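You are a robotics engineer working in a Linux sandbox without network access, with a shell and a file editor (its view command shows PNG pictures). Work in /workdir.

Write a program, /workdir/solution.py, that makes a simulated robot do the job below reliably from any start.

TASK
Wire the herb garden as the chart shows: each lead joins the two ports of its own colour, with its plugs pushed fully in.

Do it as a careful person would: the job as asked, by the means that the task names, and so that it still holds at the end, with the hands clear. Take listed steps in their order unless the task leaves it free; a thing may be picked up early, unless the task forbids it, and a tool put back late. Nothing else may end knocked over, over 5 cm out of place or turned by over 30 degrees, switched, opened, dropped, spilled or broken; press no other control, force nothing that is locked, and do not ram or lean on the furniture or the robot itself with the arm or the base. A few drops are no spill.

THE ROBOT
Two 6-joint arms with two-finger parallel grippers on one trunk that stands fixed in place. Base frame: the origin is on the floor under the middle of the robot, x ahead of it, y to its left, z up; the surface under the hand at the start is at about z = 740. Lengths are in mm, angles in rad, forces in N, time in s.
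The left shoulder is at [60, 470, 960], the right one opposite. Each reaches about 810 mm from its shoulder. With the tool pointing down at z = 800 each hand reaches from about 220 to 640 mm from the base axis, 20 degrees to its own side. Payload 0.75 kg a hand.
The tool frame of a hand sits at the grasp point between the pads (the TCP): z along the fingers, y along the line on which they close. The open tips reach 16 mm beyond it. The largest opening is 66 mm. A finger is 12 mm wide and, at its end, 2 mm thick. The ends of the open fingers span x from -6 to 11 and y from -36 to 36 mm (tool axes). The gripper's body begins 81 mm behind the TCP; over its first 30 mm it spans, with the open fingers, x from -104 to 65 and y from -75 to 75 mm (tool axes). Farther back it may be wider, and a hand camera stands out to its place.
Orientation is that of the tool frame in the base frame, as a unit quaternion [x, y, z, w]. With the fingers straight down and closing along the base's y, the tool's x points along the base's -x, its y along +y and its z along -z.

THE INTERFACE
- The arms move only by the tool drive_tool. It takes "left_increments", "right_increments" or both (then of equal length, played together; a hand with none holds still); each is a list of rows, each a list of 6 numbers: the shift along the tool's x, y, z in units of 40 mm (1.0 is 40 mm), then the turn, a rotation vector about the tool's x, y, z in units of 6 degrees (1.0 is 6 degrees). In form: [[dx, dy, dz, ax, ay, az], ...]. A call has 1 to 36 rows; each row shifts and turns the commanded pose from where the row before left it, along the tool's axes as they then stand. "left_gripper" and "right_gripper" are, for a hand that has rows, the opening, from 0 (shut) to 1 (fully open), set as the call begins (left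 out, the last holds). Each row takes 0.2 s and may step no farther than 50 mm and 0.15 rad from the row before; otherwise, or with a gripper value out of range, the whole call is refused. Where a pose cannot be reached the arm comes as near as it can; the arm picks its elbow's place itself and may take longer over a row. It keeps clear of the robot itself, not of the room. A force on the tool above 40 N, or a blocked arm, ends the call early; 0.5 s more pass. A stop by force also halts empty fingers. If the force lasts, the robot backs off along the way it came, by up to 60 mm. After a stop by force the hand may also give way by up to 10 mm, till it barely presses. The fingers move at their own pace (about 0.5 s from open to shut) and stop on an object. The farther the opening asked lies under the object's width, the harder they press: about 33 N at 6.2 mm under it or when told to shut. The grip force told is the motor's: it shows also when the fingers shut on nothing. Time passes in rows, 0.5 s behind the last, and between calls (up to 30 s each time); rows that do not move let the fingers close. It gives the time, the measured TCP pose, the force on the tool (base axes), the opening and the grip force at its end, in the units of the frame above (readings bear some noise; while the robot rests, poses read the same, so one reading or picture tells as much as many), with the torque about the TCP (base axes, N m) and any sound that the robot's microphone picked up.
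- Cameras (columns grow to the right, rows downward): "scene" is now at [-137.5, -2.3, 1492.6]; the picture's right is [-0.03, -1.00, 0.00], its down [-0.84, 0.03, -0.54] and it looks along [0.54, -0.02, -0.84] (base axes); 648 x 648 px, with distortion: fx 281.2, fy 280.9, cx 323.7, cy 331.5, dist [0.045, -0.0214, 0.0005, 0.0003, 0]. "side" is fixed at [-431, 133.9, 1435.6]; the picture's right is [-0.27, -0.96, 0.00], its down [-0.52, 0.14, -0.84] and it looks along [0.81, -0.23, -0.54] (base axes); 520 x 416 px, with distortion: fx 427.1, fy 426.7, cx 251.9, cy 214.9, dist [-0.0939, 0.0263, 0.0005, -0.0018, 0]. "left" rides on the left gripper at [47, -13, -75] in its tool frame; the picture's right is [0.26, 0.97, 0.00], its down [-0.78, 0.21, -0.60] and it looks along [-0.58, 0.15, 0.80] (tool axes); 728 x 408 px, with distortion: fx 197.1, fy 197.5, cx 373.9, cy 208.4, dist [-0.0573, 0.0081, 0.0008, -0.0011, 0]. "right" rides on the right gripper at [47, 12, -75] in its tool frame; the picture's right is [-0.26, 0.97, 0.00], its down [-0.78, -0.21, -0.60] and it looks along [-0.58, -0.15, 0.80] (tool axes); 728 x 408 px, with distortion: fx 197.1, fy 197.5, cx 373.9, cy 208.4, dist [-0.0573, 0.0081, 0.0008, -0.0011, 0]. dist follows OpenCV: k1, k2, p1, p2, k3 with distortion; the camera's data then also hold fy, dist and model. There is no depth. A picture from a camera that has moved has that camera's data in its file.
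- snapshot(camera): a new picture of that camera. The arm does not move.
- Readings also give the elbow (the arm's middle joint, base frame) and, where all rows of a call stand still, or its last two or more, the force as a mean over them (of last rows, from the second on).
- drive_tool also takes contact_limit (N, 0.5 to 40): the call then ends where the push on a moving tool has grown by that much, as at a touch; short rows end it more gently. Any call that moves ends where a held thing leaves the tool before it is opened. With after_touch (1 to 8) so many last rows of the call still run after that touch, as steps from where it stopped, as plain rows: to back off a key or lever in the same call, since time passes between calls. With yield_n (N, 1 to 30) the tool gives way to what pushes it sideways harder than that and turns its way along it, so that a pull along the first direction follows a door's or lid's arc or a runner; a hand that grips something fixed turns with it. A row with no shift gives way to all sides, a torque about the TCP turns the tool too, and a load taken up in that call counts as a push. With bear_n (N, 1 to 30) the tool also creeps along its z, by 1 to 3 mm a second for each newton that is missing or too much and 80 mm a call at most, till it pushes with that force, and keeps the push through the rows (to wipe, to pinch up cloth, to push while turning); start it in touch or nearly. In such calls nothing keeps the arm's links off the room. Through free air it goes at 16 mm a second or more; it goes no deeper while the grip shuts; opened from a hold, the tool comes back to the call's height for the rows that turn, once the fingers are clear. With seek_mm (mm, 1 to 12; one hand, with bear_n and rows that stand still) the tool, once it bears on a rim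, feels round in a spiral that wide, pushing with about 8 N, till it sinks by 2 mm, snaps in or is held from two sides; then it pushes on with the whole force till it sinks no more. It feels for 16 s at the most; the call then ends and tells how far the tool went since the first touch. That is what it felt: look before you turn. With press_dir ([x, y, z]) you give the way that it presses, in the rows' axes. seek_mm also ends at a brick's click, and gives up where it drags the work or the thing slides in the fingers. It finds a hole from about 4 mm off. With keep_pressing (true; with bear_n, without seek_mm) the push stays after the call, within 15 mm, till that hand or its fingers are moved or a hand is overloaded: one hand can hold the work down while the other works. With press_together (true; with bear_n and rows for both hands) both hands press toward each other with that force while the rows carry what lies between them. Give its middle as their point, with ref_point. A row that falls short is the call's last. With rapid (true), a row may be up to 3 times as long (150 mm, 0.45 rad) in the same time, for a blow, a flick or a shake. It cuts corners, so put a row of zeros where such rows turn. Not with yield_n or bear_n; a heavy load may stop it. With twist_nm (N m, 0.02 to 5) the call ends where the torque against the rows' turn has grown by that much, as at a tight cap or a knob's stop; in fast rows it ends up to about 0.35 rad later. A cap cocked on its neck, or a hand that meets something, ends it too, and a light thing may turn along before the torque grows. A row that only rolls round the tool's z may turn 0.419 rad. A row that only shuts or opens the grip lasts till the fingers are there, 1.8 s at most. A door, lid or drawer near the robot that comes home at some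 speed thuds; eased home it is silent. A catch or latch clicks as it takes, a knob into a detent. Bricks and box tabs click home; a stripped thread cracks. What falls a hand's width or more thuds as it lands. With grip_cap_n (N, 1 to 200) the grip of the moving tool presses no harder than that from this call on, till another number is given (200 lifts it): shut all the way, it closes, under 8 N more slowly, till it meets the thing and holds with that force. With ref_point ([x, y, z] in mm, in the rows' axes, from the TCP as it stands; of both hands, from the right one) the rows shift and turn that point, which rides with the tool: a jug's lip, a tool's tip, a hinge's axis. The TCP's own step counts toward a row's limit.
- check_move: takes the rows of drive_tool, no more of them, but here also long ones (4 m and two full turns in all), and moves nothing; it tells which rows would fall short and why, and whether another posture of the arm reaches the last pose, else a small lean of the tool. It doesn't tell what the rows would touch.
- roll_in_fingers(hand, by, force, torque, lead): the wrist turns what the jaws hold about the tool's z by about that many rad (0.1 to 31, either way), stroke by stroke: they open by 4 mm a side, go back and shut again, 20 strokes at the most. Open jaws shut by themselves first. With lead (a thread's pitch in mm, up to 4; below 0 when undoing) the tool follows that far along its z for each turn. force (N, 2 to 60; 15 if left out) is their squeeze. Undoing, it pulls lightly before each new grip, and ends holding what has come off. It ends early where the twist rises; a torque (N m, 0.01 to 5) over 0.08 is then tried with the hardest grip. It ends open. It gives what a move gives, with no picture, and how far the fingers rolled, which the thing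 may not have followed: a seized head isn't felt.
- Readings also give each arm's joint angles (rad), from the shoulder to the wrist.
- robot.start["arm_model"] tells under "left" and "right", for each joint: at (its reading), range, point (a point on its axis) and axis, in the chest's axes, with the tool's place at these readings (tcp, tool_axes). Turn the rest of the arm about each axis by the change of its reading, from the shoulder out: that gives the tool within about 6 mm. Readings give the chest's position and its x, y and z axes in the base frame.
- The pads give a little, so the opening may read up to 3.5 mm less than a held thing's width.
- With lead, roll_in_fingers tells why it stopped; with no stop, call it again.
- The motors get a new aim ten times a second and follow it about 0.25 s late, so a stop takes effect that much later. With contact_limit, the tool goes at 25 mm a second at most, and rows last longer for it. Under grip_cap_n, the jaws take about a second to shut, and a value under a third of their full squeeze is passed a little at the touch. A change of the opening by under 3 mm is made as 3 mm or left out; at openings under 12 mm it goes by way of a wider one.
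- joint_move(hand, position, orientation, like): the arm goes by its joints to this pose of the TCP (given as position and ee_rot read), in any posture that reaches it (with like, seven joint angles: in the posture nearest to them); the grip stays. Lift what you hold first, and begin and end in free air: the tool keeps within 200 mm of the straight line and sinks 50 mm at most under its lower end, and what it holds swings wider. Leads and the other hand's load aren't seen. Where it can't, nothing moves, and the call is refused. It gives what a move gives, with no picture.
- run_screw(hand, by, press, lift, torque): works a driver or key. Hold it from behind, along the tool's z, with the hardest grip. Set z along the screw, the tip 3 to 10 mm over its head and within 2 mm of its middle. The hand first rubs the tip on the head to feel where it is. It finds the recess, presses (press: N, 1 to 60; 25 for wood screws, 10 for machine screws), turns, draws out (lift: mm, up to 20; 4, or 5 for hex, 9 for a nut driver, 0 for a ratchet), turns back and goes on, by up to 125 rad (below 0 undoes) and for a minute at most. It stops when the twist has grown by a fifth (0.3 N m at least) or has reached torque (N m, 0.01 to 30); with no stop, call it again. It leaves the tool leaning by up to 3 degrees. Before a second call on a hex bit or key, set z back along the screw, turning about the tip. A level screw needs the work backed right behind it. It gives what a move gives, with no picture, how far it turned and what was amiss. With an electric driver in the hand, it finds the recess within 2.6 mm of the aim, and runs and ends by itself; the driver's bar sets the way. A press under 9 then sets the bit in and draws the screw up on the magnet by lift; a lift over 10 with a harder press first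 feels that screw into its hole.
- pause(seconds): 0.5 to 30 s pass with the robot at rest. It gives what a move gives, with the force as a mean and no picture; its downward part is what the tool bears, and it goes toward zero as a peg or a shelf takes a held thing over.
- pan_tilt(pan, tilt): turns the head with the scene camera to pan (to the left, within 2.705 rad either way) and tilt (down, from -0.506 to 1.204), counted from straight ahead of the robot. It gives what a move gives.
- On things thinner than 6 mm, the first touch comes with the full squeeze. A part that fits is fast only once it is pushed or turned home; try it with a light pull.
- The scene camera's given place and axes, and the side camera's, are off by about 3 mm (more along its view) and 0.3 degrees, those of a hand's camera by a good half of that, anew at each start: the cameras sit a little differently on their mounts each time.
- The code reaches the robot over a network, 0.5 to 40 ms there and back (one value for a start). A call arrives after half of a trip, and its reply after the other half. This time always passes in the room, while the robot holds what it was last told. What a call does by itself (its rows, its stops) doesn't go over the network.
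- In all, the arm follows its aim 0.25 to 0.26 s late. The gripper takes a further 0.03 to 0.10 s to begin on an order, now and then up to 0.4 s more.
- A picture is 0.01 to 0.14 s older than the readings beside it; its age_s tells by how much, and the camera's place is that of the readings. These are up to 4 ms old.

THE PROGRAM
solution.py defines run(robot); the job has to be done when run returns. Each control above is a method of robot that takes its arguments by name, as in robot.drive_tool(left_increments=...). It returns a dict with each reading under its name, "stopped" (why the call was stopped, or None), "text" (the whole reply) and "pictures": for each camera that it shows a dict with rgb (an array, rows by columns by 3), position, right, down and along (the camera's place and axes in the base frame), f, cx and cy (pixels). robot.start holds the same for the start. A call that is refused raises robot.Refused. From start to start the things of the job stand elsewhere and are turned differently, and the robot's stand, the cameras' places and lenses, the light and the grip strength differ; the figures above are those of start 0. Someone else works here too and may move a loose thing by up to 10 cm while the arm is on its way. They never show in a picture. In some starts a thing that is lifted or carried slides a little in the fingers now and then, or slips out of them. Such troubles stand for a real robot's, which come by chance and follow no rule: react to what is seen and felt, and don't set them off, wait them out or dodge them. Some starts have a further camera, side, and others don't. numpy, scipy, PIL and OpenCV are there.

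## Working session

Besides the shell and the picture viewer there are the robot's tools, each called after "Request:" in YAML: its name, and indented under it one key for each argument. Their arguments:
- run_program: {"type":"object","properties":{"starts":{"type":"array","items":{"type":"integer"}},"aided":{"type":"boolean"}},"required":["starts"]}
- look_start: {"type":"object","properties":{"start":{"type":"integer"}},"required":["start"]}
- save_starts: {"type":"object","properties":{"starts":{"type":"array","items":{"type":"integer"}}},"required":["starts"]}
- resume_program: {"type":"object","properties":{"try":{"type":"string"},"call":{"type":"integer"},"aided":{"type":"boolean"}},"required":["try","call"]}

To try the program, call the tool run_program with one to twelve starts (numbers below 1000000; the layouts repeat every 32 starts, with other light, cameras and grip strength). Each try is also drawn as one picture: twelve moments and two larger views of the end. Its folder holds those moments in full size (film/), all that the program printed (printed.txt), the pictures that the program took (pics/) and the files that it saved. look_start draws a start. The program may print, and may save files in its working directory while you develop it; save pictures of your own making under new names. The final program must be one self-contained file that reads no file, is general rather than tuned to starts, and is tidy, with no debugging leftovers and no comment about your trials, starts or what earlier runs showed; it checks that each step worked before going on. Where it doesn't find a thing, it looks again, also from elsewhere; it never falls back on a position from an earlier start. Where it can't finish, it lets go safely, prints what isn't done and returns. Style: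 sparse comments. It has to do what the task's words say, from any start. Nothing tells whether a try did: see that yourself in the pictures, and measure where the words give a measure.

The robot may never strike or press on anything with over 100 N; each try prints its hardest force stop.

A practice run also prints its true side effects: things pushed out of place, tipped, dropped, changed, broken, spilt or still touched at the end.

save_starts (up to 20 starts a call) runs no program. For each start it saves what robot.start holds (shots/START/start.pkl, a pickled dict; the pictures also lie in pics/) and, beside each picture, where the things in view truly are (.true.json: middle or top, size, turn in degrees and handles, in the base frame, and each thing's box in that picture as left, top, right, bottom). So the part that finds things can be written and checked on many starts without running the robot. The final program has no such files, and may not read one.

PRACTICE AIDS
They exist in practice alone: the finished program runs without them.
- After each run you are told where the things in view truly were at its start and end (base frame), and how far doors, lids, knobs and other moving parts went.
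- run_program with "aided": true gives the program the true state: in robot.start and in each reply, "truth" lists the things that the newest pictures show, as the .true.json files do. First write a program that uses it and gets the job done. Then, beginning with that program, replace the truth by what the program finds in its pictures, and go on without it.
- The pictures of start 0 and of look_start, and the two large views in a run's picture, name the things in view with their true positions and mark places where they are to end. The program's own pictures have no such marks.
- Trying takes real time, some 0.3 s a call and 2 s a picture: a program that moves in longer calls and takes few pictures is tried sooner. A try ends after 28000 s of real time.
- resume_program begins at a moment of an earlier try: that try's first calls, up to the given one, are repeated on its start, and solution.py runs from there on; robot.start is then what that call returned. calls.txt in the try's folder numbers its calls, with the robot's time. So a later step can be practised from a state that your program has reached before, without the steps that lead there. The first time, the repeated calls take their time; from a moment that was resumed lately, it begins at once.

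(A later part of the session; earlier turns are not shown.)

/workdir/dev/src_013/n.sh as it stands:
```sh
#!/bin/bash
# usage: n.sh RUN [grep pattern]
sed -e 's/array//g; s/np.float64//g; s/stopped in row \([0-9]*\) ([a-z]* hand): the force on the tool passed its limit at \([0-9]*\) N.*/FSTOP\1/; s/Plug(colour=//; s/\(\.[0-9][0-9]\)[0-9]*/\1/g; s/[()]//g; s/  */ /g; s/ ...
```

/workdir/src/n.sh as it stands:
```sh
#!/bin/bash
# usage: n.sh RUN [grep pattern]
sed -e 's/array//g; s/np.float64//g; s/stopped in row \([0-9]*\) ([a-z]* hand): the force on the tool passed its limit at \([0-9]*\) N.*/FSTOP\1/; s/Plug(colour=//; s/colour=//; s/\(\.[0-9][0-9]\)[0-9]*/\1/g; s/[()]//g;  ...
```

Request:
run_program:
  starts: [254,255,256,257,258,259,260,261,262,263,264,265]
  aided: true

```text
start 254: the program ran to its end; ended at 1298 s after 997 calls; force stops 5, the hardest at 40 N; side effects: none; picture: runs/029_start254/film.png
truly, at the start (base frame, mm): red lead middle [485.0, 7.0, 743.0]; red plug middle [480.0, 308.0, 747.0], turned 2.0 degrees; red plug middle [481.0, -294.0, 747.0], turned 176.0 degrees; yellow lead middle [499.0, -284.0, 744.0]; yellow plug middle [541.0, -76.0, 747.0], turned 165.0 degrees; yellow plug middle [474.0, -495.0, 747.0], turned -5.0 degrees; green lead middle [471.0, 7.0, 745.0]; green plug middle [412.0, 198.0, 747.0], turned -165.0 degrees; green plug middle [535.0, -183.0, 747.0], turned 7.0 degrees; blue lead middle [406.0, -276.0, 743.0]; blue plug middle [386.0, 11.0, 747.0], turned 4.0 degrees; blue plug middle [424.0, -562.0, 747.0], turned -177.0 degrees; orange lead middle [355.0, -111.0, 743.0]; orange plug middle [362.0, 205.0, 747.0], turned -1.0 degrees; orange plug middle [345.0, -427.0,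 747.0], turned 178.0 degrees
truly, at the end (base frame, mm): red lead middle [408.0, 47.0, 757.0]; red plug middle [551.0, 200.0, 782.0], turned -89.0 degrees; red plug middle [551.0, -108.0, 782.0], turned -91.0 degrees; yellow lead middle [439.0, 0.0, 760.0]; yellow plug middle [551.0, 65.0, 782.0], turned -90.0 degrees; yellow plug middle [551.0, -66.0, 782.0], turned -90.0 degrees; green lead middle [444.0, -290.0, 762.0]; green plug middle [551.0, -234.0, 782.0], turned -89.0 degrees; green plug middle [551.0, -340.0, 782.0], turned -90.0 degrees; blue lead middle [412.0, -292.0, 757.0]; blue plug middle [551.0, -150.0, 782.0], turned -88.0 degrees; blue plug middle [551.0, -430.0, 782.0], turned 114.0 degrees; orange lead middle [402.0, -357.0, 758.0]; orange plug middle [551.0, -192.0, 782.0], turned -88.0 degrees; orange plug middle [551.0, -530.0, 782.0], turned -91.0 degrees

start 255: the program ran to its end; ended at 1145 s after 809 calls; force stops 2, the hardest at 40 N; side effects: none; picture: runs/029_start255/film.png
truly, at the start (base frame, mm): red lead middle [468.0, 92.0, 743.0]; red plug middle [460.0, 393.0, 747.0], turned 1.0 degrees; red plug middle [469.0, -209.0, 747.0], turned -180.0 degrees; yellow lead middle [416.0, -114.0, 743.0]; yellow plug middle [335.0, 71.0, 751.0], turned 126.0 degrees; yellow plug middle [408.0, -321.0, 747.0], turned 171.0 degrees; green lead middle [366.0, 82.0, 744.0]; green plug middle [374.0, 281.0, 747.0], turned 176.0 degrees; green plug middle [398.0, -113.0, 747.0], turned 20.0 degrees; blue lead middle [319.0, -154.0, 744.0]; blue plug middle [323.0, 131.0, 747.0], turned 4.0 degrees; blue plug middle [342.0, -436.0, 747.0], turned -167.0 degrees; orange lead middle [314.0, -20.0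, 743.0]; orange plug middle [277.0, 293.0, 747.0], turned 9.0 degrees; orange plug middle [361.0, -331.0, 747.0], turned -172.0 degrees
truly, at the end (base frame, mm): red lead middle [358.0, 146.0, 757.0]; red plug middle [501.0, 300.0, 782.0], turned 90.0 degrees; red plug middle [501.0, -8.0, 782.0], turned 90.0 degrees; yellow lead middle [389.0, 101.0, 762.0]; yellow plug middle [501.0, 165.0, 782.0], turned 91.0 degrees; yellow plug middle [501.0, 34.0, 782.0], turned 91.0 degrees; green lead middle [394.0, -190.0, 762.0]; green plug middle [501.0, -134.0, 782.0], turned 89.0 degrees; green plug middle [501.0, -240.0, 782.0], turned 93.0 degrees; blue lead middle [365.0, -205.0, 757.0]; blue plug middle [501.0, -50.0, 782.0], turned 90.0 degrees; blue plug middle [501.0, -330.0, 782.0], turned 91.0 degrees; orange lead middle [353.0, -261.0, 756.0]; orange plug middle [501.0, -92.0, 782.0], turned 89.0 degrees; orange plug middle [501.0, -430.0, 782.0], turned -103.0 degrees

start 256: the program ran to its end; ended at 1116 s after 796 calls; force stops 0; side effects: none; picture: runs/029_start256/film.png
truly, at the start (base frame, mm): red lead middle [387.0, -70.0, 743.0]; red plug middle [376.0, 230.0, 747.0], turned 1.0 degrees; red plug middle [385.0, -369.0, 747.0], turned 175.0 degrees; yellow lead middle [341.0, -231.0, 745.0]; yellow plug middle [426.0, -44.0, 747.0], turned 142.0 degrees; yellow plug middle [332.0, -440.0, 747.0], turned 7.0 degrees; green lead middle [332.0, -101.0, 745.0]; green plug middle [339.0, 96.0, 747.0], turned 10.0 degrees; green plug middle [311.0, -297.0, 747.0], turned -178.0 degrees; blue lead middle [329.0, -175.0, 743.0]; blue plug middle [286.0, 108.0, 747.0], turned 8.0 degrees; blue plug middle [377.0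, -458.0, 747.0], turned -172.0 degrees; orange lead middle [250.0, -66.0, 743.0]; orange plug middle [253.0, 250.0, 747.0], turned 0.0 degrees; orange plug middle [245.0, -382.0, 747.0], turned 179.0 degrees
truly, at the end (base frame, mm): red lead middle [308.0, 46.0, 757.0]; red plug middle [451.0, 200.0, 782.0], turned -95.0 degrees; red plug middle [451.0, -108.0, 782.0], turned 92.0 degrees; yellow lead middle [339.0, 1.0, 761.0]; yellow plug middle [451.0, 65.0, 782.0], turned -89.0 degrees; yellow plug middle [451.0, -66.0, 782.0], turned 99.0 degrees; green lead middle [343.0, -289.0, 765.0]; green plug middle [451.0, -234.0, 782.0], turned 89.0 degrees; green plug middle [451.0, -340.0, 782.0], turned -93.0 degrees; blue lead middle [319.0, -307.0, 757.0]; blue plug middle [451.0, -150.0, 782.0], turned 89.0 degrees; blue plug middle [451.0, -430.0, 782.0], turned 93.0 degrees; orange lead middle [306.0, -373.0, 757.0]; orange plug middle [451.0, -192.0, 782.0], turned 88.0 degrees; orange plug middle [451.0, -530.0, 782.0], turned -90.0 degrees

start 257: the program ran to its end; ended at 1167 s after 867 calls; force stops 2, the hardest at 40 N; side effects: none; picture: runs/029_start257/film.png
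truly, at the start (base frame, mm): red lead middle [474.0, 64.0, 743.0]; red plug middle [436.0, 363.0, 747.0], turned 8.0 degrees; red plug middle [511.0, -235.0, 747.0], turned -173.0 degrees; yellow lead middle [447.0, -119.0, 744.0]; yellow plug middle [438.0, 94.0, 747.0], turned 3.0 degrees; yellow plug middle [455.0, -331.0, 747.0], turned -178.0 degrees; green lead middle [421.0, -20.0, 744.0]; green plug middle [435.0, 179.0, 747.0], turned 175.0 degrees; green plug middle [398.0, -219.0, 747.0], turned -18.0 degrees; blue lead middle [418.0, -255.0, 743.0]; blue plug middle [370.0, 26.0, 747.0], turned 7.0 degrees; blue plug middle [459.0, -538.0, 747.0], turned -171.0 degrees; orange lead middle [393.0, -41.0, 744.0]; orange plug middle [367.0, 273.0, 747.0], turned 5.0 degrees; orange plug middle [415.0, -356.0, 747.0], turned -177.0 degrees
truly, at the end (base frame, mm): red lead middle [408.0, 147.0, 757.0]; red plug middle [551.0, 300.0, 782.0], turned 90.0 degrees; red plug middle [551.0, -8.0, 782.0], turned 91.0 degrees; yellow lead middle [436.0, 98.0, 763.0]; yellow plug middle [551.0, 165.0, 782.0], turned -90.0 degrees; yellow plug middle [551.0, 34.0, 782.0], turned -90.0 degrees; green lead middle [444.0, -190.0, 762.0]; green plug middle [551.0, -134.0, 782.0], turned 89.0 degrees; green plug middle [551.0, -240.0, 782.0], turned 93.0 degrees; blue lead middle [417.0, -207.0, 756.0]; blue plug middle [551.0, -50.0, 782.0], turned 90.0 degrees; blue plug middle [551.0, -330.0, 782.0], turned 91.0 degrees; orange lead middle [403.0, -260.0, 756.0]; orange plug middle [551.0, -92.0, 782.0], turned 88.0 degrees; orange plug middle [551.0, -430.0, 782.0], turned 93.0 degrees

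start 258: the program ran to its end; ended at 1106 s after 805 calls; force stops 3, the hardest at 40 N; side effects: none; picture: runs/029_start258/film.png
truly, at the start (base frame, mm): red lead middle [447.0, 16.0, 743.0]; red plug middle [428.0, 317.0, 747.0], turned 4.0 degrees; red plug middle [464.0, -284.0, 747.0], turned -177.0 degrees; yellow lead middle [386.0, -143.0, 744.0]; yellow plug middle [387.0, 70.0, 747.0], turned 0.0 degrees; yellow plug middle [384.0, -355.0, 747.0], turned 179.0 degrees; green lead middle [350.0, 76.0, 744.0]; green plug middle [337.0, 275.0, 747.0], turned -177.0 degrees; green plug middle [365.0, -124.0, 747.0], turned 5.0 degrees; blue lead middle [352.0, -219.0, 743.0]; blue plug middle [325.0, 67.0, 747.0], turned 6.0 degrees; blue plug middle [378.0, -504.0, 747.0], turned -175.0 degrees; orange lead middle [288.0, 26.0, 743.0]; orange plug middle [275.0, 342.0, 747.0], turned 3.0 degrees; orange plug middle [299.0, -290.0, 747.0], turned -178.0 degrees
truly, at the end (base frame, mm): red lead middle [359.0, 151.0, 757.0]; red plug middle [501.0, 300.0, 782.0], turned -90.0 degrees; red plug middle [501.0, -8.0, 782.0], turned 90.0 degrees; yellow lead middle [389.0, 101.0, 762.0]; yellow plug middle [501.0, 165.0, 782.0], turned 90.0 degrees; yellow plug middle [501.0, 34.0, 782.0], turned 91.0 degrees; green lead middle [394.0, -189.0, 762.0]; green plug middle [501.0, -134.0, 782.0], turned 89.0 degrees; green plug middle [501.0, -240.0, 782.0], turned -93.0 degrees; blue lead middle [369.0, -207.0, 759.0]; blue plug middle [501.0, -50.0, 782.0], turned 89.0 degrees; blue plug middle [501.0, -330.0, 782.0], turned -103.0 degrees; orange lead middle [353.0, -259.0, 756.0]; orange plug middle [501.0, -92.0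, 782.0], turned 89.0 degrees; orange plug middle [501.0, -430.0, 782.0], turned 90.0 degrees

start 259: the program ran to its end; ended at 1054 s after 777 calls; force stops 6, the hardest at 40 N; side effects: none; picture: runs/029_start259/film.png
truly, at the start (base frame, mm): red lead middle [448.0, -29.0, 743.0]; red plug middle [392.0, 267.0, 747.0], turned 8.0 degrees; red plug middle [510.0, -324.0, 747.0], turned -171.0 degrees; yellow lead middle [436.0, -195.0, 744.0]; yellow plug middle [455.0, 17.0, 747.0], turned -4.0 degrees; yellow plug middle [416.0, -406.0, 747.0], turned 174.0 degrees; green lead middle [425.0, 66.0, 747.0]; green plug middle [438.0, 266.0, 747.0], turned 176.0 degrees; green plug middle [427.0, -134.0, 747.0], turned 1.0 degrees; blue lead middle [470.0, -213.0, 744.0]; blue plug middle [508.0, 65.0, 747.0], turned -171.0 degrees; blue plug middle [422.0, -491.0, 747.0], turned -9.0 degrees; orange lead middle [337.0, -56.0, 743.0]; orange plug middle [336.0, 260.0, 747.0], turned 0.0 degrees; orange plug middle [335.0, -372.0, 747.0], turned 179.0 degrees
truly, at the end (base frame, mm): red lead middle [408.0, 96.0, 757.0]; red plug middle [551.0, 250.0, 782.0], turned -88.0 degrees; red plug middle [551.0, -58.0, 782.0], turned -92.0 degrees; yellow lead middle [439.0, 51.0, 762.0]; yellow plug middle [551.0, 115.0, 782.0], turned -87.0 degrees; yellow plug middle [551.0, -16.0, 782.0], turned 90.0 degrees; green lead middle [448.0, -249.0, 764.0]; green plug middle [551.0, -184.0, 782.0], turned 89.0 degrees; green plug middle [551.0, -290.0, 782.0], turned -92.0 degrees; blue lead middle [430.0, -263.0, 759.0]; blue plug middle [551.0, -100.0, 782.0], turned 90.0 degrees; blue plug middle [551.0, -380.0, 782.0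], turned -96.0 degrees; orange lead middle [403.0, -308.0, 756.0]; orange plug middle [551.0, -142.0, 782.0], turned 89.0 degrees; orange plug middle [551.0, -480.0, 782.0], turned 92.0 degrees

start 260: the program ran to its end; ended at 1135 s after 810 calls; force stops 5, the hardest at 41 N; side effects: none; picture: runs/029_start260/film.png
truly, at the start (base frame, mm): red lead middle [412.0, 21.0, 743.0]; red plug middle [367.0, 319.0, 747.0], turned 9.0 degrees; red plug middle [455.0, -277.0, 747.0], turned -172.0 degrees; yellow lead middle [398.0, -68.0, 744.0]; yellow plug middle [404.0, 144.0, 747.0], turned -4.0 degrees; yellow plug middle [395.0, -281.0, 747.0], turned 178.0 degrees; green lead middle [362.0, 10.0, 744.0]; green plug middle [363.0, 210.0, 747.0], turned 179.0 degrees; green plug middle [363.0, -190.0, 747.0], turned 1.0 degrees; blue lead middle [314.0, -147.0, 743.0]; blue plug middle [311.0, 140.0, 747.0], turned 1.0 degrees; blue plug middle [316.0, -434.0, 747.0], turned 180.0 degrees; orange lead middle [343.0, -69.0, 743.0]; orange plug middle [329.0, 247.0, 747.0], turned 3.0 degrees; orange plug middle [355.0, -384.0, 747.0], turned -178.0 degrees
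truly, at the end (base frame, mm): red lead middle [359.0, 157.0, 756.0]; red plug middle [501.0, 300.0, 782.0], turned 90.0 degrees; red plug middle [501.0, -8.0, 782.0], turned 90.0 degrees; yellow lead middle [389.0, 101.0, 762.0]; yellow plug middle [501.0, 165.0, 782.0], turned -89.0 degrees; yellow plug middle [501.0, 34.0, 782.0], turned 91.0 degrees; green lead middle [393.0, -189.0, 764.0]; green plug middle [501.0, -134.0, 782.0], turned 89.0 degrees; green plug middle [501.0, -240.0, 782.0], turned -92.0 degrees; blue lead middle [362.0, -190.0, 759.0]; blue plug middle [501.0, -50.0, 782.0], turned 89.0 degrees; blue plug middle [501.0, -330.0, 782.0], turned -94.0 degrees; orange lead middle [356.0, -274.0, 756.0]; orange plug middle [501.0, -92.0, 782.0], turned 89.0 degrees; orange plug middle [501.0, -430.0, 782.0], turned 91.0 degrees

start 261: the program ran to its end; ended at 1156 s after 870 calls; force stops 2, the hardest at 40 N; side effects: none; picture: runs/029_start261/film.png
truly, at the start (base frame, mm): red lead middle [424.0, -5.0, 744.0]; red plug middle [441.0, 295.0, 747.0], turned 179.0 degrees; red plug middle [372.0, -301.0, 747.0], turned -15.0 degrees; yellow lead middle [400.0, -80.0, 745.0]; yellow plug middle [397.0, 132.0, 747.0], turned 1.0 degrees; yellow plug middle [397.0, -292.0, 747.0], turned 179.0 degrees; green lead middle [368.0, 61.0, 745.0]; green plug middle [369.0, 258.0, 747.0], turned -171.0 degrees; green plug middle [359.0, -136.0, 747.0], turned 8.0 degrees; blue lead middle [416.0, -151.0, 743.0]; blue plug middle [340.0, 124.0, 747.0], turned 9.0 degrees; blue plug middle [457.0, -432.0, 747.0], turned 178.0 degrees; orange lead middle [338.0, -88.0, 743.0]; orange plug middle [332.0, 228.0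, 747.0], turned -1.0 degrees; orange plug middle [347.0, -405.0, 747.0], turned -176.0 degrees
truly, at the end (base frame, mm): red lead middle [361.0, 157.0, 758.0]; red plug middle [501.0, 300.0, 782.0], turned -84.0 degrees; red plug middle [501.0, -8.0, 782.0], turned 91.0 degrees; yellow lead middle [388.0, 101.0, 763.0]; yellow plug middle [501.0, 165.0, 782.0], turned -89.0 degrees; yellow plug middle [501.0, 34.0, 782.0], turned 91.0 degrees; green lead middle [393.0, -189.0, 762.0]; green plug middle [501.0, -134.0, 782.0], turned -88.0 degrees; green plug middle [501.0, -240.0, 782.0], turned -91.0 degrees; blue lead middle [368.0, -207.0, 757.0]; blue plug middle [501.0, -50.0, 782.0], turned 90.0 degrees; blue plug middle [501.0, -330.0, 782.0], turned -97.0 degrees; orange lead middle [353.0, -261.0, 756.0]; orange plug middle [501.0, -92.0, 782.0], turned 89.0 degrees; orange plug middle [501.0, -430.0, 782.0], turned 90.0 degrees

start 262: the program ran to its end; ended at 1255 s after 921 calls; force stops 0; side effects: none; picture: runs/029_start262/film.png
truly, at the start (base frame, mm): red lead middle [477.0, 13.0, 743.0]; red plug middle [478.0, 314.0, 747.0], turned 0.0 degrees; red plug middle [474.0, -288.0, 747.0], turned 179.0 degrees; yellow lead middle [438.0, -185.0, 744.0]; yellow plug middle [451.0, 27.0, 747.0], turned -3.0 degrees; yellow plug middle [423.0, -397.0, 747.0], turned 176.0 degrees; green lead middle [414.0, 24.0, 744.0]; green plug middle [459.0, 219.0, 747.0], turned 166.0 degrees; green plug middle [351.0, -165.0, 747.0], turned -28.0 degrees; blue lead middle [373.0, -155.0, 743.0]; blue plug middle [383.0, 132.0, 747.0], turned -1.0 degrees; blue plug middle [362.0, -442.0, 747.0], turned 177.0 degrees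; orange lead middle [316.0, -48.0, 743.0]; orange plug middle [351.0, 266.0, 747.0], turned -6.0 degrees; orange plug middle [280.0, -362.0, 747.0], turned 173.0 degrees
truly, at the end (base frame, mm): red lead middle [424.0, 73.0, 778.0]; red plug middle [501.0, 250.0, 782.0], turned 90.0 degrees; red plug middle [501.0, -58.0, 782.0], turned 89.0 degrees; yellow lead middle [389.0, 51.0, 761.0]; yellow plug middle [501.0, 115.0, 782.0], turned -90.0 degrees; yellow plug middle [501.0, -16.0, 782.0], turned -91.0 degrees; green lead middle [394.0, -240.0, 762.0]; green plug middle [501.0, -184.0, 782.0], turned 89.0 degrees; green plug middle [501.0, -290.0, 782.0], turned 92.0 degrees; blue lead middle [365.0, -249.0, 758.0]; blue plug middle [501.0, -100.0, 782.0], turned -75.0 degrees; blue plug middle [501.0, -380.0, 782.0], turned 90.0 degrees; orange lead middle [356.0, -317.0, 756.0]; orange plug middle [501.0, -142.0, 782.0], turned 89.0 degrees; orange plug middle [501.0, -480.0, 782.0], turned 90.0 degrees

start 263: the program ran to its end; ended at 1286 s after 942 calls; force stops 2, the hardest at 41 N; side effects: none; picture: runs/029_start263/film.png
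truly, at the start (base frame, mm): red lead middle [452.0, -63.0, 743.0]; red plug middle [453.0, 238.0, 747.0], turned 0.0 degrees; red plug middle [448.0, -364.0, 747.0], turned 179.0 degrees; yellow lead middle [405.0, -191.0, 744.0]; yellow plug middle [421.0, 20.0, 747.0], turned 171.0 degrees; yellow plug middle [408.0, -404.0, 747.0], turned 2.0 degrees; green lead middle [388.0, -80.0, 744.0]; green plug middle [403.0, 119.0, 747.0], turned 173.0 degrees; green plug middle [375.0, -280.0, 747.0], turned -4.0 degrees; blue lead middle [335.0, -175.0, 743.0]; blue plug middle [344.0, 110.0, 747.0], turned -7.0 degrees; blue plug middle [346.0, -462.0, 747.0], turned 180.0 degrees; orange lead middle [357.0, -50.0, 743.0]; orange plug middle [346.0, 266.0, 747.0], turned 2.0 degrees; orange plug middle [360.0, -364.0, 747.0], turned 177.0 degrees
truly, at the end (base frame, mm): red lead middle [359.0, 62.0, 758.0]; red plug middle [501.0, 200.0, 782.0], turned 90.0 degrees; red plug middle [501.0, -108.0, 782.0], turned -88.0 degrees; yellow lead middle [387.0, -3.0, 761.0]; yellow plug middle [501.0, 65.0, 782.0], turned -90.0 degrees; yellow plug middle [501.0, -66.0, 782.0], turned -90.0 degrees; green lead middle [394.0, -293.0, 761.0]; green plug middle [501.0, -234.0, 782.0], turned 89.0 degrees; green plug middle [501.0, -340.0, 782.0], turned -102.0 degrees; blue lead middle [364.0, -300.0, 758.0]; blue plug middle [501.0, -150.0, 782.0], turned -88.0 degrees; blue plug middle [501.0, -430.0, 782.0], turned 90.0 degrees; orange lead middle [362.0, -354.0, 759.0]; orange plug middle [501.0, -192.0, 782.0], turned 90.0 degrees; orange plug middle [501.0, -530.0, 782.0], turned -90.0 degrees

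start 264: the program ran to its end; ended at 1289 s after 975 calls; force stops 6, the hardest at 40 N; side effects: none; picture: runs/029_start264/film.png
truly, at the start (base frame, mm): red lead middle [445.0, 82.0, 743.0]; red plug middle [447.0, 383.0, 747.0], turned 0.0 degrees; red plug middle [442.0, -219.0, 747.0], turned 179.0 degrees; yellow lead middle [398.0, -109.0, 744.0]; yellow plug middle [408.0, 103.0, 747.0], turned -3.0 degrees; yellow plug middle [386.0, -321.0, 747.0], turned 176.0 degrees; green lead middle [376.0, -4.0, 744.0]; green plug middle [388.0, 196.0, 747.0], turned 176.0 degrees; green plug middle [366.0, -203.0, 747.0], turned -3.0 degrees; blue lead middle [416.0, -214.0, 743.0]; blue plug middle [462.0, 69.0, 747.0], turned -9.0 degrees; blue plug middle [369.0, -497.0, 747.0], turned 170.0 degrees; orange lead middle [321.0, 47.0, 743.0]; orange plug middle [343.0, 362.0, 747.0], turned -4.0 degrees; orange plug middle [297.0, -268.0, 747.0], turned 175.0 degrees
truly, at the end (base frame, mm): red lead middle [358.0, 153.0, 757.0]; red plug middle [501.0, 300.0, 782.0], turned -81.0 degrees; red plug middle [501.0, -8.0, 782.0], turned 91.0 degrees; yellow lead middle [389.0, 100.0, 763.0]; yellow plug middle [501.0, 165.0, 782.0], turned -90.0 degrees; yellow plug middle [501.0, 34.0, 782.0], turned 91.0 degrees; green lead middle [396.0, -198.0, 762.0]; green plug middle [501.0, -134.0, 782.0], turned 89.0 degrees; green plug middle [501.0, -240.0, 782.0], turned -93.0 degrees; blue lead middle [381.0, -223.0, 758.0]; blue plug middle [501.0, -50.0, 782.0], turned -91.0 degrees; blue plug middle [501.0, -330.0, 782.0], turned 85.0 degrees; orange lead middle [353.0, -259.0, 756.0]; orange plug middle [501.0, -92.0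, 782.0], turned 89.0 degrees; orange plug middle [501.0, -430.0, 782.0], turned 95.0 degrees

start 265: the program ran to its end; ended at 1094 s after 789 calls; force stops 5, the hardest at 42 N; side effects: none; picture: runs/029_start265/film.png
truly, at the start (base frame, mm): red lead middle [450.0, 61.0, 743.0]; red plug middle [403.0, 358.0, 747.0], turned 9.0 degrees; red plug middle [495.0, -237.0, 747.0], turned -172.0 degrees; yellow lead middle [425.0, -49.0, 745.0]; yellow plug middle [438.0, 161.0, 747.0], turned 1.0 degrees; yellow plug middle [359.0, -247.0, 747.0], turned 153.0 degrees; green lead middle [399.0, 65.0, 746.0]; green plug middle [439.0, 259.0, 747.0], turned 177.0 degrees; green plug middle [317.0, -116.0, 747.0], turned -32.0 degrees; blue lead middle [423.0, -91.0, 743.0]; blue plug middle [385.0, 193.0, 747.0], turned 4.0 degrees; blue plug middle [467.0, -375.0, 747.0], turned -173.0 degrees; orange lead middle [368.0, -59.0, 743.0]; orange plug middle [344.0, 256.0, 747.0], turned 5.0 degrees; orange plug middle [391.0, -374.0, 747.0], turned -176.0 degrees
truly, at the end (base frame, mm): red lead middle [408.0, 195.0, 757.0]; red plug middle [551.0, 350.0, 782.0], turned 90.0 degrees; red plug middle [551.0, 42.0, 782.0], turned 90.0 degrees; yellow lead middle [439.0, 152.0, 761.0]; yellow plug middle [551.0, 215.0, 782.0], turned -89.0 degrees; yellow plug middle [551.0, 84.0, 782.0], turned -91.0 degrees; green lead middle [444.0, -139.0, 763.0]; green plug middle [551.0, -84.0, 782.0], turned 89.0 degrees; green plug middle [551.0, -190.0, 782.0], turned 93.0 degrees; blue lead middle [416.0, -154.0, 757.0]; blue plug middle [551.0, 0.0, 782.0], turned 90.0 degrees; blue plug middle [551.0, -280.0, 782.0], turned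 90.0 degrees; orange lead middle [403.0, -208.0, 756.0]; orange plug middle [551.0, -42.0, 782.0], turned 89.0 degrees; orange plug middle [551.0, -380.0, 782.0], turned 90.0 degrees
```

```bash
cd /workdir/src; for r in /workdir/runs/029_*; do n=$(basename $r); echo "$n: $(W=60 ./n.sh $n 'FAIL|SEARCH|TROUBLE|VISIT|RESULT.*False|REFUSED|again' | tr '\n' ';' | cut -c1-330) | M$(grep -c '^MOVE' $r/notes.txt) D$(grep -c '^DRAW' $r/notes.txt) | $(cat $r/printed.txt | head -3)"; done
```

```text
029_start254:  FAIL yellow no entry; FAIL green tangled; | M1 D7 | 
029_start255:  RESULT orange 1.70 False [499, -92, 782, 88, 90] t 611.80; again 12.50 [0.6 -0. -3.5] 1.70; RESULT blue 1.38 False [500, -330, 782, 91, 91] t 962.10; again 12.60 [0.5 -0.9 -1.8] 1.38; | M0 D5 | 
029_start256:  | M0 D6 | 
029_start257:  FAIL blue missed; | M1 D5 | 
029_start258:  RESULT blue 1.99 False [498, -50, 782, 90, 90] t 702.50; again 12.20 [1.6 0.8 -2.6] 1.99; | M0 D5 | 
029_start259:  | M0 D5 | 
029_start260:  RESULT red 1.44 False [500, -8, 782, 91, 90] t 365.50; again 12.60 [0.8 -0.8 -2.2] 1.44; | M0 D5 | 
029_start261:  FAIL red no entry; | M0 D5 | 
029_start262:  FAIL yellow tangled; FAIL blue slipped; | M2 D6 | 
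029_start263:  FAIL orange turned; FAIL orange unseen; FAIL orange unseen; FAIL orange unseen; FAIL orange unseen; FAIL orange unseen; FAIL blue tangled; | M3 D6 | 
029_start264:  FAIL red tangled; FAIL red missed; | M1 D7 | 
029_start265:  | M0 D5 | 
```

```bash
cd /workdir/src; sh mk --final; cd ..; wc -l solution.py; awk 'length>120' solution.py | wc -l; grep -nE "note\(|#D|LIMIT|Rec\b|open\(|truth|pickle|traceback" solution.py; sed -n 54,300p solution.py
```

```text
1641 solution.py
0

# ---------------------------------------------------------------- pictures

# Hue and its spread in degrees, for the rings round the ports.
HUE = {'red': (0, 14), 'orange': (25, 11), 'yellow': (51, 13), 'green': (130, 40), 'blue': (220, 35)}
# Log colour ratios (red/green + i green/blue) of the leads, relative to the wooden top.
TINT = {'red': 0.85 - 0.16j, 'orange': 0.40 + 0.44j, 'yellow': 0.02 + 0.72j,
        'green': -0.66 + 0.25j, 'blue': -0.48 - 0.82j}
WOOD = 0.13 + 0.27j


def tint(rgb):
    logs = np.log(rgb + 10)
    return logs[..., 0] - logs[..., 1] + 1j * (logs[..., 1] - logs[..., 2])


def chroma(rgb):
    r, g, b = np.moveaxis(rgb, -1, 0)
    return r - (g + b) / 2 + 0.866j * (g - b)


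def hue_error(c, colour):
    return np.degrees(np.angle(c * np.exp(-1j * np.radians(HUE[colour][0])))) / HUE[colour][1]


def hue_score(rgb, colour):
    c = chroma(rgb) / (rgb.mean(-1) + 40)
    return (abs(c) * np.exp(-0.5 * hue_error(c, colour) ** 2)).astype(np.float32)


class View:
    """A picture with its camera."""

    def __init__(self, picture, wood=WOOD):
        self.rgb = np.asarray(picture['rgb'], np.float32)
        self.f = np.array([picture['f'], picture.get('fy', picture['f'])], float)
        self.centre = np.array([picture['cx'], picture['cy']], float)
        self.dist = np.array(picture.get('dist', np.zeros(5)), float)
        self.p = np.array(picture['position'], float)
        axes = np.array([picture[k] for k in ('right', 'down', 'along')], float)
        self.R = Rotation.from_matrix(axes.T).as_matrix()
        self.wood, self.masks = wood, {}

    def in_frame(self, p, R):
        other = copy.copy(self)
        other.p, other.R = R.T @ (self.p - p), R.T @ self.R
        return other

    def turned(self, rotation, about):
        other = copy.copy(self)
        other.p, other.R = about + rotation @ (self.p - about), rotation @ self.R
        return other

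    def project(self, points):
        P = (points - self.p) @ self.R
        depth = np.maximum(P[..., 2], 1e-3)
        x, y = P[..., 0] / depth, P[..., 1] / depth
        k1, k2, p1, p2, k3 = self.dist
        r2 = x * x + y * y
        gain = 1 + r2 * (k1 + r2 * (k2 + r2 * k3))
        uv = np.stack([x * gain + 2 * p1 * x * y + p2 * (r2 + 2 * x * x),
                       y * gain + p1 * (r2 + 2 * y * y) + 2 * p2 * x * y], -1) * self.f + self.centre
        uv[r2 > 7] = -1e4
        return uv

    def rays(self, uv):
        K = np.array([[self.f[0], 0, self.centre[0]], [0, self.f[1], self.centre[1]], [0, 0, 1]])
        flat = cv2.undistortPointsIter(uv.reshape(-1, 1, 2), K, self.dist, None, None, (3, 40, 1e-7))
        return np.c_[flat.reshape(-1, 2), np.ones(len(uv))] @ self.R.T

    def sample(self, uv, image=None):
        image = self.rgb if image is None else image
        flat = uv.reshape(-1, 2).astype(np.float32)
        sheet = np.resize(flat, (len(flat) // 1024 + 1, 1024, 2))
        out = cv2.remap(image, sheet, None, cv2.INTER_LINEAR).reshape((-1,) + image.shape[2:])
        return out[:len(flat)].reshape(uv.shape[:-1] + image.shape[2:])

    def at(self, points, image=None):
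        return self.sample(self.project(points), image)

    def balance(self, face):
        """Measures this camera's colour cast on the table in front of the devices."""
        rgb = self.at(grid(np.linspace(face - 230, face - 20, 40)[:, None],
                           np.linspace(-600, 500, 220), TABLE_Z))
        z = tint(rgb)
        z = z[(rgb.mean(-1) > 70) & (abs(z - WOOD) < 0.25)]
        if len(z) > 100:
            self.wood, self.masks = np.median(z.real) + 1j * np.median(z.imag), {}
        return self.wood

    def mask(self, colour, strict=True):
        """How much each pixel looks like the lead of this colour, from 0 to 1."""
        low = 0.3 if colour != 'blue' else 0.5 if strict else 0.35
        if (colour, low) not in self.masks:
            u = (tint(self.rgb) - self.wood) / TINT[colour]
            spread = 0.33 if colour in ('orange', 'yellow') else 0.5
            self.masks[colour, low] = np.float32(np.clip((u.real - low) / (0.8 - low), 0, 1)
                                                 * np.clip(1.8 - 1.3 * abs(np.angle(u)) / spread, 0, 1))
        return self.masks[colour, low]

    def strand(self, colour):
        """Like mask, but it also shows a lead that is too thin to have its full colour."""
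        u = (tint(self.rgb) - self.wood) / TINT[colour]
        low, spread = {'red': (0.14, 0.5), 'green': (0.12, 0.75), 'blue': (0.18, 0.5)}.get(colour, (0.22, 0.35))
        return np.float32(np.clip((u.real - low) / 0.08, 0, 1) * (abs(np.angle(u)) < spread))

    def foreign(self, colour):
        """Where leads of other colours are, without the thin fringes that colours have at their edges."""
        others = np.max([self.mask(c) for c in TINT if c != colour], 0)
        return cv2.morphologyEx(np.maximum(others - self.mask(colour), 0), cv2.MORPH_OPEN, np.ones((3, 3)))


def find_skew(view, expected=None):
    """The small turn of the camera that lines up the straight edges in its picture with the base's axes.

    It keeps close to the expected one, if that is given, since slanting things like the chart can mislead it.
    """
    found = cv2.createLineSegmentDetector().detect(np.uint8(255 * (view.rgb.mean(-1) / 255) ** 0.7))[0]
    ends = np.reshape([] if found is None else found, (-1, 2, 2)).astype(float)
    leads = cv2.dilate(np.max([view.mask(c) for c in TINT], 0), np.ones((9, 9)))
    ends = ends[(norm(ends[:, 0] - ends[:, 1], axis=1) > 14) & (view.sample(ends.mean(1), leads) < 0.4)]
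    if len(ends) < 20:
        return np.eye(3)
    length = norm(ends[:, 0] - ends[:, 1], axis=1)
    normals = unit(np.cross(view.rays(ends[:, 0]), view.rays(ends[:, 1])))
    spans, weights = ((0.18, 0.025), [600, 2000, 600]) if expected is None else ((0.045, 0.01), [15000] * 3)
    best = start = np.zeros(3) if expected is None else turn_vector(expected)
    for span in spans:
        g = np.linspace(-span, span, 21)
        turns = best + grid(g[:, None, None], g[:, None], g).reshape(-1, 3)
        misfit = abs(normals + np.cross(turns[:, None], normals)).min(-1) / np.maximum(0.004 + 0.25 / length, span / 15)
        best = turns[(np.exp(-misfit ** 2 / 2) @ np.sqrt(length) - (turns - start) ** 2 @ weights).argmax()]
    return turn(best)


def find_ports(view, names, xs, not_at=()):
    """A row of rings of these colours in a picture from above, as how sure and a list of (colour, place)."""
    ys, dz = np.arange(-760, 620, 2.0), np.arange(-20, 20.1, 2)
    offset = dz + 1j * dz[:, None]
    ring, outside = abs(abs(offset) - RING_R + 1) < 3, abs(abs(offset) - 18) < 2
    kernels = []
    for direction in 1j ** np.arange(4):
        sector = abs(np.angle(offset / direction)) <= np.pi / 4
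        kernels.append(ring * sector / (ring * sector).sum() - outside * sector / (outside * sector).sum())
    table = np.median(view.at(grid(xs[:, None] - 100, ys[100:-100], TABLE_Z)))
    colours, strength = [], []
    for x in xs:
        strip = view.at(grid(x, ys, PORT_Z + dz[:, None]))
        sides = np.array([chroma(cv2.filter2D(strip, -1, k)[len(dz) // 2]) for k in kernels])
        mean = sides.mean(0)
        ground = cv2.filter2D(strip, -1, outside / outside.sum())[len(dz) // 2]
        white = np.exp(-(abs(tint(ground) - view.wood + WOOD) / 0.24) ** 4)
        black = np.exp(-(ground.mean(-1) / table / 0.6) ** 8)
        colours.append(mean)
        strength.append(np.maximum(white, black) * np.maximum((sides * np.exp(-1j * np.angle(mean))).real.min(0), 0))
    colours, strength, best = np.array(colours), np.array(strength), (0, 0, [])
    for y in not_at:
        strength[:, abs(ys - y) < 32] = 0
    for i in range(2, len(xs) - 2):
        band = strength[i - 2:i + 3] * np.array([0.9, 0.97, 1, 0.97, 0.9])[:, None]
        row, peaks = band.max(0), []
        for _ in range(len(names) + 3):
            j = row.argmax()
            peaks.append((i - 2 + band[:, j].argmax(), j))
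            row[abs(ys - ys[j]) < 32] = 0
        I, J = np.array(peaks).T
        fits = np.array([np.sqrt(strength[I, J]) * np.exp(-hue_error(colours[I, J], n) ** 2 / 8) for n in names])
        chosen = linear_sum_assignment(-fits)
        if fits[chosen].sum() > best[0]:
            face = np.median(xs[I[chosen[1]]])
            best = (fits[chosen].sum(), fits[chosen].min(),
                    [(n, np.array([face, y, PORT_Z])) for n, y in zip(names, ys[J[chosen[1]]])])
    return best[1:]


def fullness(view, mask, place):
    """How much it looks from afar as if a plug stood in this port, from 0 to 1."""
    points = place + grid(np.arange(-28, -13, 2.0)[:, None], np.arange(-10.5, 10.6, 1.5), 0)
    return np.convolve(view.at(points, mask).mean(0), np.ones(7) / 7, 'valid').max()


def search_ring(view, guess, colour, reach):
    """Rough place of a ring of this colour near the guess, or None."""
    step = 0.75
    g, k = np.arange(-reach - 20, reach + 20.1, step), np.arange(-18, 18.1, step)
    points = guess + grid(0, g, g[:, None])
    score = np.minimum(hue_score(view.at(points), colour), 0.25)
    radius, best = np.hypot(k, k[:, None]), (0.05, None)
    for scale in (0.8, 0.87, 0.93, 1, 1.07, 1.15, 1.24):
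        ring = abs(radius - RING_R * scale) < 1.4 * scale
        rest = (abs(radius - 15 * scale) < 1.5) | (radius < 7 * scale)
        match = cv2.filter2D(score, -1, ring / ring.sum() - rest / rest.sum())
        match[np.hypot(g, g[:, None]) > reach] = 0
        i = np.unravel_index(match.argmax(), match.shape)
        if match[i] > best[0]:
            best = match[i], view.p + (points[i] - view.p) / scale
    return best[1]


def fit_ring(view, centre, colour, depth=None):
    """Exact middle of a ring that may be partly hidden, or None."""
    angle = np.linspace(0, 2 * np.pi, 72, endpoint=False)
    spokes, r = grid(0, np.cos(angle), np.sin(angle)), np.arange(5.6, 15.3, 0.2)
    for _ in range(3):
        rgb = view.at(centre + spokes[:, None] * r[:, None])
        ground = (rgb[:, :4].mean(1) + rgb[:, -4:].mean(1)) / 2
        paint = rgb[:, abs(r - RING_R) < 0.9].mean(1)
        u = (paint - ground)[:, None]
        share = ((rgb - ground[:, None]) * u).sum(-1) / ((u * u).sum(-1) + 1e-6)
        good = (hue_score(paint, colour) > 0.08) & (abs(np.c_[share[:, :4], share[:, -4:]]).max(1) < 0.3)
        share = np.clip(share - 0.25, 0, 0.5)
        width = share.sum(1) * 0.4
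        good &= (width > 2.2) & (width < 5)
        if good.sum() < (36 if depth is None else 20):
            return None
        middle = (share * r).sum(1)[good] / share.sum(1)[good]
        rays = view.rays(view.project(centre + spokes[good] * middle[:, None]))

        def misfit(c):
            on_face = view.p + rays * (c[0] - view.p[0]) / rays[:, :1]
            return np.r_[norm(on_face - c, axis=1) - RING_R, 0 if depth is None else (c[0] - depth) / 8]

        centre = least_squares(misfit, centre, loss='soft_l1', f_scale=0.15).x
    return centre


def find_ring(view, guess, colour, reach, depth=None):
    """Exact middle of a ring near the guess, or None. Blur makes it seem nearer to the rough search."""
    rough = search_ring(view, guess, colour, reach)
    for farther in () if rough is None else (1, 1.14, 1.07, 1.22, 0.93):
        ring = fit_ring(view, view.p + farther * (rough - view.p), colour, depth)
        if ring is not None:
            return ring
    return None


def plug_score(view, mask, centres, axes):
    """How well plugs with these body centres and pin directions explain the mask."""
    c, a = centres[..., None, None, :], axes[..., None, None, :]
    across = unit(np.cross(a, view.p - c))

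    def seen(along, side):
        return view.at(c + a * np.reshape(along, (-1, 1, 1)) + across * np.reshape(side, (-1, 1)), mask)

    body, both = [-11, -4, 4, 11], (-1, -2)
    return (seen(body, [-4.5, 0, 4.5]).mean(both) - 0.7 * seen(body, [-10.5, 10.5]).mean(both)
            + 0.3 * seen([-20, -26, -34], [0]).mean(both) - 0.4 * seen([-28, -36], [-7, 7]).mean(both)
```

```bash
cd /workdir/src; W=170 ./n.sh 029_start263 'PLUG|MOVE|DRAW|FAIL|lying|orange \[|pic .*(left|right)' | awk '/orange turned/{f=1} {a[NR]=$0} END{for(i=1;i<=NR;i++) if(a[i] ~ /orange turned/){for(j=i-8;j<i+62;j++) print a[j]; exit}}'
```

```text
 lying fit True [374.3, -247.2, 742.8], [-0.1, -1. , -0.1], 0.40
 lying 1.30 [373.8 -250.4 743.9] 270.00 [374.3, -247.2, 742.8], [-0.1, -1. , -0.1]
 pic 210 right
 orange [0.73, [361.5, -556.5], 105, 0.46, [361.5, 1. ], 120, 0.35, [380. , -30.5], 295] [356, -541, 747, 101, 367, -876, 426, 85]
DRAW 'orange' [361.5 -556.5 747. ] 285 right [15. 0. 0.] [318. -772. 747.] t 261.30
 pic 231 right
 lying fit True [357.7, -554.5, 743. ], [-0.2, 1. , 0.1], 0.75
 lying 1.13 [358. -552.5 747. ] 100.42 [357.7, -554.5, 743. ], [-0.2, 1. , 0.1]
 FAIL orange turned
 orange [0.75, [361.5, -556.5], 105, 0.47, [361.5, 1. ], 120, 0.35, [380. , -30.5], 295] [356, -541, 747, 101, 367, -876, 426, 85]
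PLUG 'yellow' [375. -44. 747.] 289 right [25. 8. 18.] [508. -66. 782.] t 272.70
 pic 238 right
 pic 240 right
 pic 244 right
 lying fit True [380.9, -56.7, 743.3], [0.2, -1. , -0.1], 0.73
 lying 1.30 [380.5 -56.5 747. ] 285.00 [380.9, -56.7, 743.3], [0.2, -1. , -0.1]
 pic 246 right
 lying fit True [378.9, -57.4, 740. ], [0.2, -1. , 0. ], 0.64
 lying 1.30 [378.4 -57.7 743.3] 285.00 [378.9, -57.4, 740. ], [0.2, -1. , 0. ]
 pic 248 right
 lying fit True [378. , -62. , 735.5], [0.2, -1. , 0.1], 0.57
 lying 1.30 [377.4 -61.9 740. ] 280.42 [378. , -62. , 735.5], [0.2, -1. , 0.1]
 pic 260 right
 pic 261 right
 pic 266 right
 pic 284 right
 orange [0.74, [361.5, -556.5], 105, 0.36, [349.5, 52. ], 130, 0.31, [373., 28.], 315] [356, -541, 747, 101, 367, -876, 426, 85]
PLUG 'green' [399. -251.5 747. ] 85 right [30. 0. 0.] [508. -234. 782.] t 349.00
 pic 292 right
 pic 294 right
 pic 299 right
 lying fit True [395.3, -242.3, 740.3], [0.1, 1. , -0. ], 0.89
 lying 1.30 [394. -246. 747.] 90.00 [395.3, -242.3, 740.3], [0.1, 1. , -0. ]
 pic 301 right
 lying fit True [395.7, -239.7, 738.5], [0., 1., 0.], 0.87
 lying 1.30 [395.8 -237.3 740.3] 85.42 [395.7, -239.7, 738.5], [0., 1., 0.]
 pic 303 right
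 lying fit True [397.7, -238. , 737.9], [0. , 1. , 0.1], 0.85
 lying 1.30 [397.2 -230.7 738.5] 85.42 [397.7, -238. , 737.9], [0. , 1. , 0.1]
 pic 312 right
 pic 313 right
 pic 319 right
 pic 338 right
 orange [0.72, [357.5, -554. ], 96, 0.36, [349.5, 52. ], 130, 0.3, [373., 28.], 315] [353, -540, 747, 98, 368, -878, 427, 88]
PLUG 'red' [410.5 -50. 747. ] 300 right [30. 8. 0.] [508. -104. 782.] t 435.80
 pic 346 right
 pic 348 right
 pic 352 right
 lying fit True [412.7, -58.7, 746. ], [0.4, -0.9, -0. ], 0.60
 lying 1.22 [413. -62.5 747. ] 295.42 [412.7, -58.7, 746. ], [0.4, -0.9, -0. ]
 pic 354 right
 lying fit True [411.3, -57.5, 746.1], [0.4, -0.9, -0.1], 0.56
 lying 1.08 [413.2 -64.2 746. ] 300.00 [411.3, -57.5, 746.1], [0.4, -0.9, -0.1]
 pic 356 right
 lying fit True [412.5, -58.8, 743.8], [0.4, -0.9, -0. ], 0.62
 lying 1.27 [412.8 -60.5 746.1] 295.42 [412.5, -58.8, 743.8], [0.4, -0.9, -0. ]
 pic 371 right
 pic 372 right
 pic 377 right
 pic 382 right
 pic 385 right
 pic 390 right
 pic 393 right
 pic 398 right
 pic 401 right
 pic 418 right
 orange [0.71, [357.5, -554. ], 96, 0.3, [327.5, 118.5], 85, 0.29, [327., 69.], 275] [353, -540, 747, 98, 368, -878, 427, 88]
PLUG 'blue' [349. -167.5 747. ] 109 right [30. 0. 0.] [508. -150. 782.] t 537.40
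 pic 426 right
 pic 428 right
```

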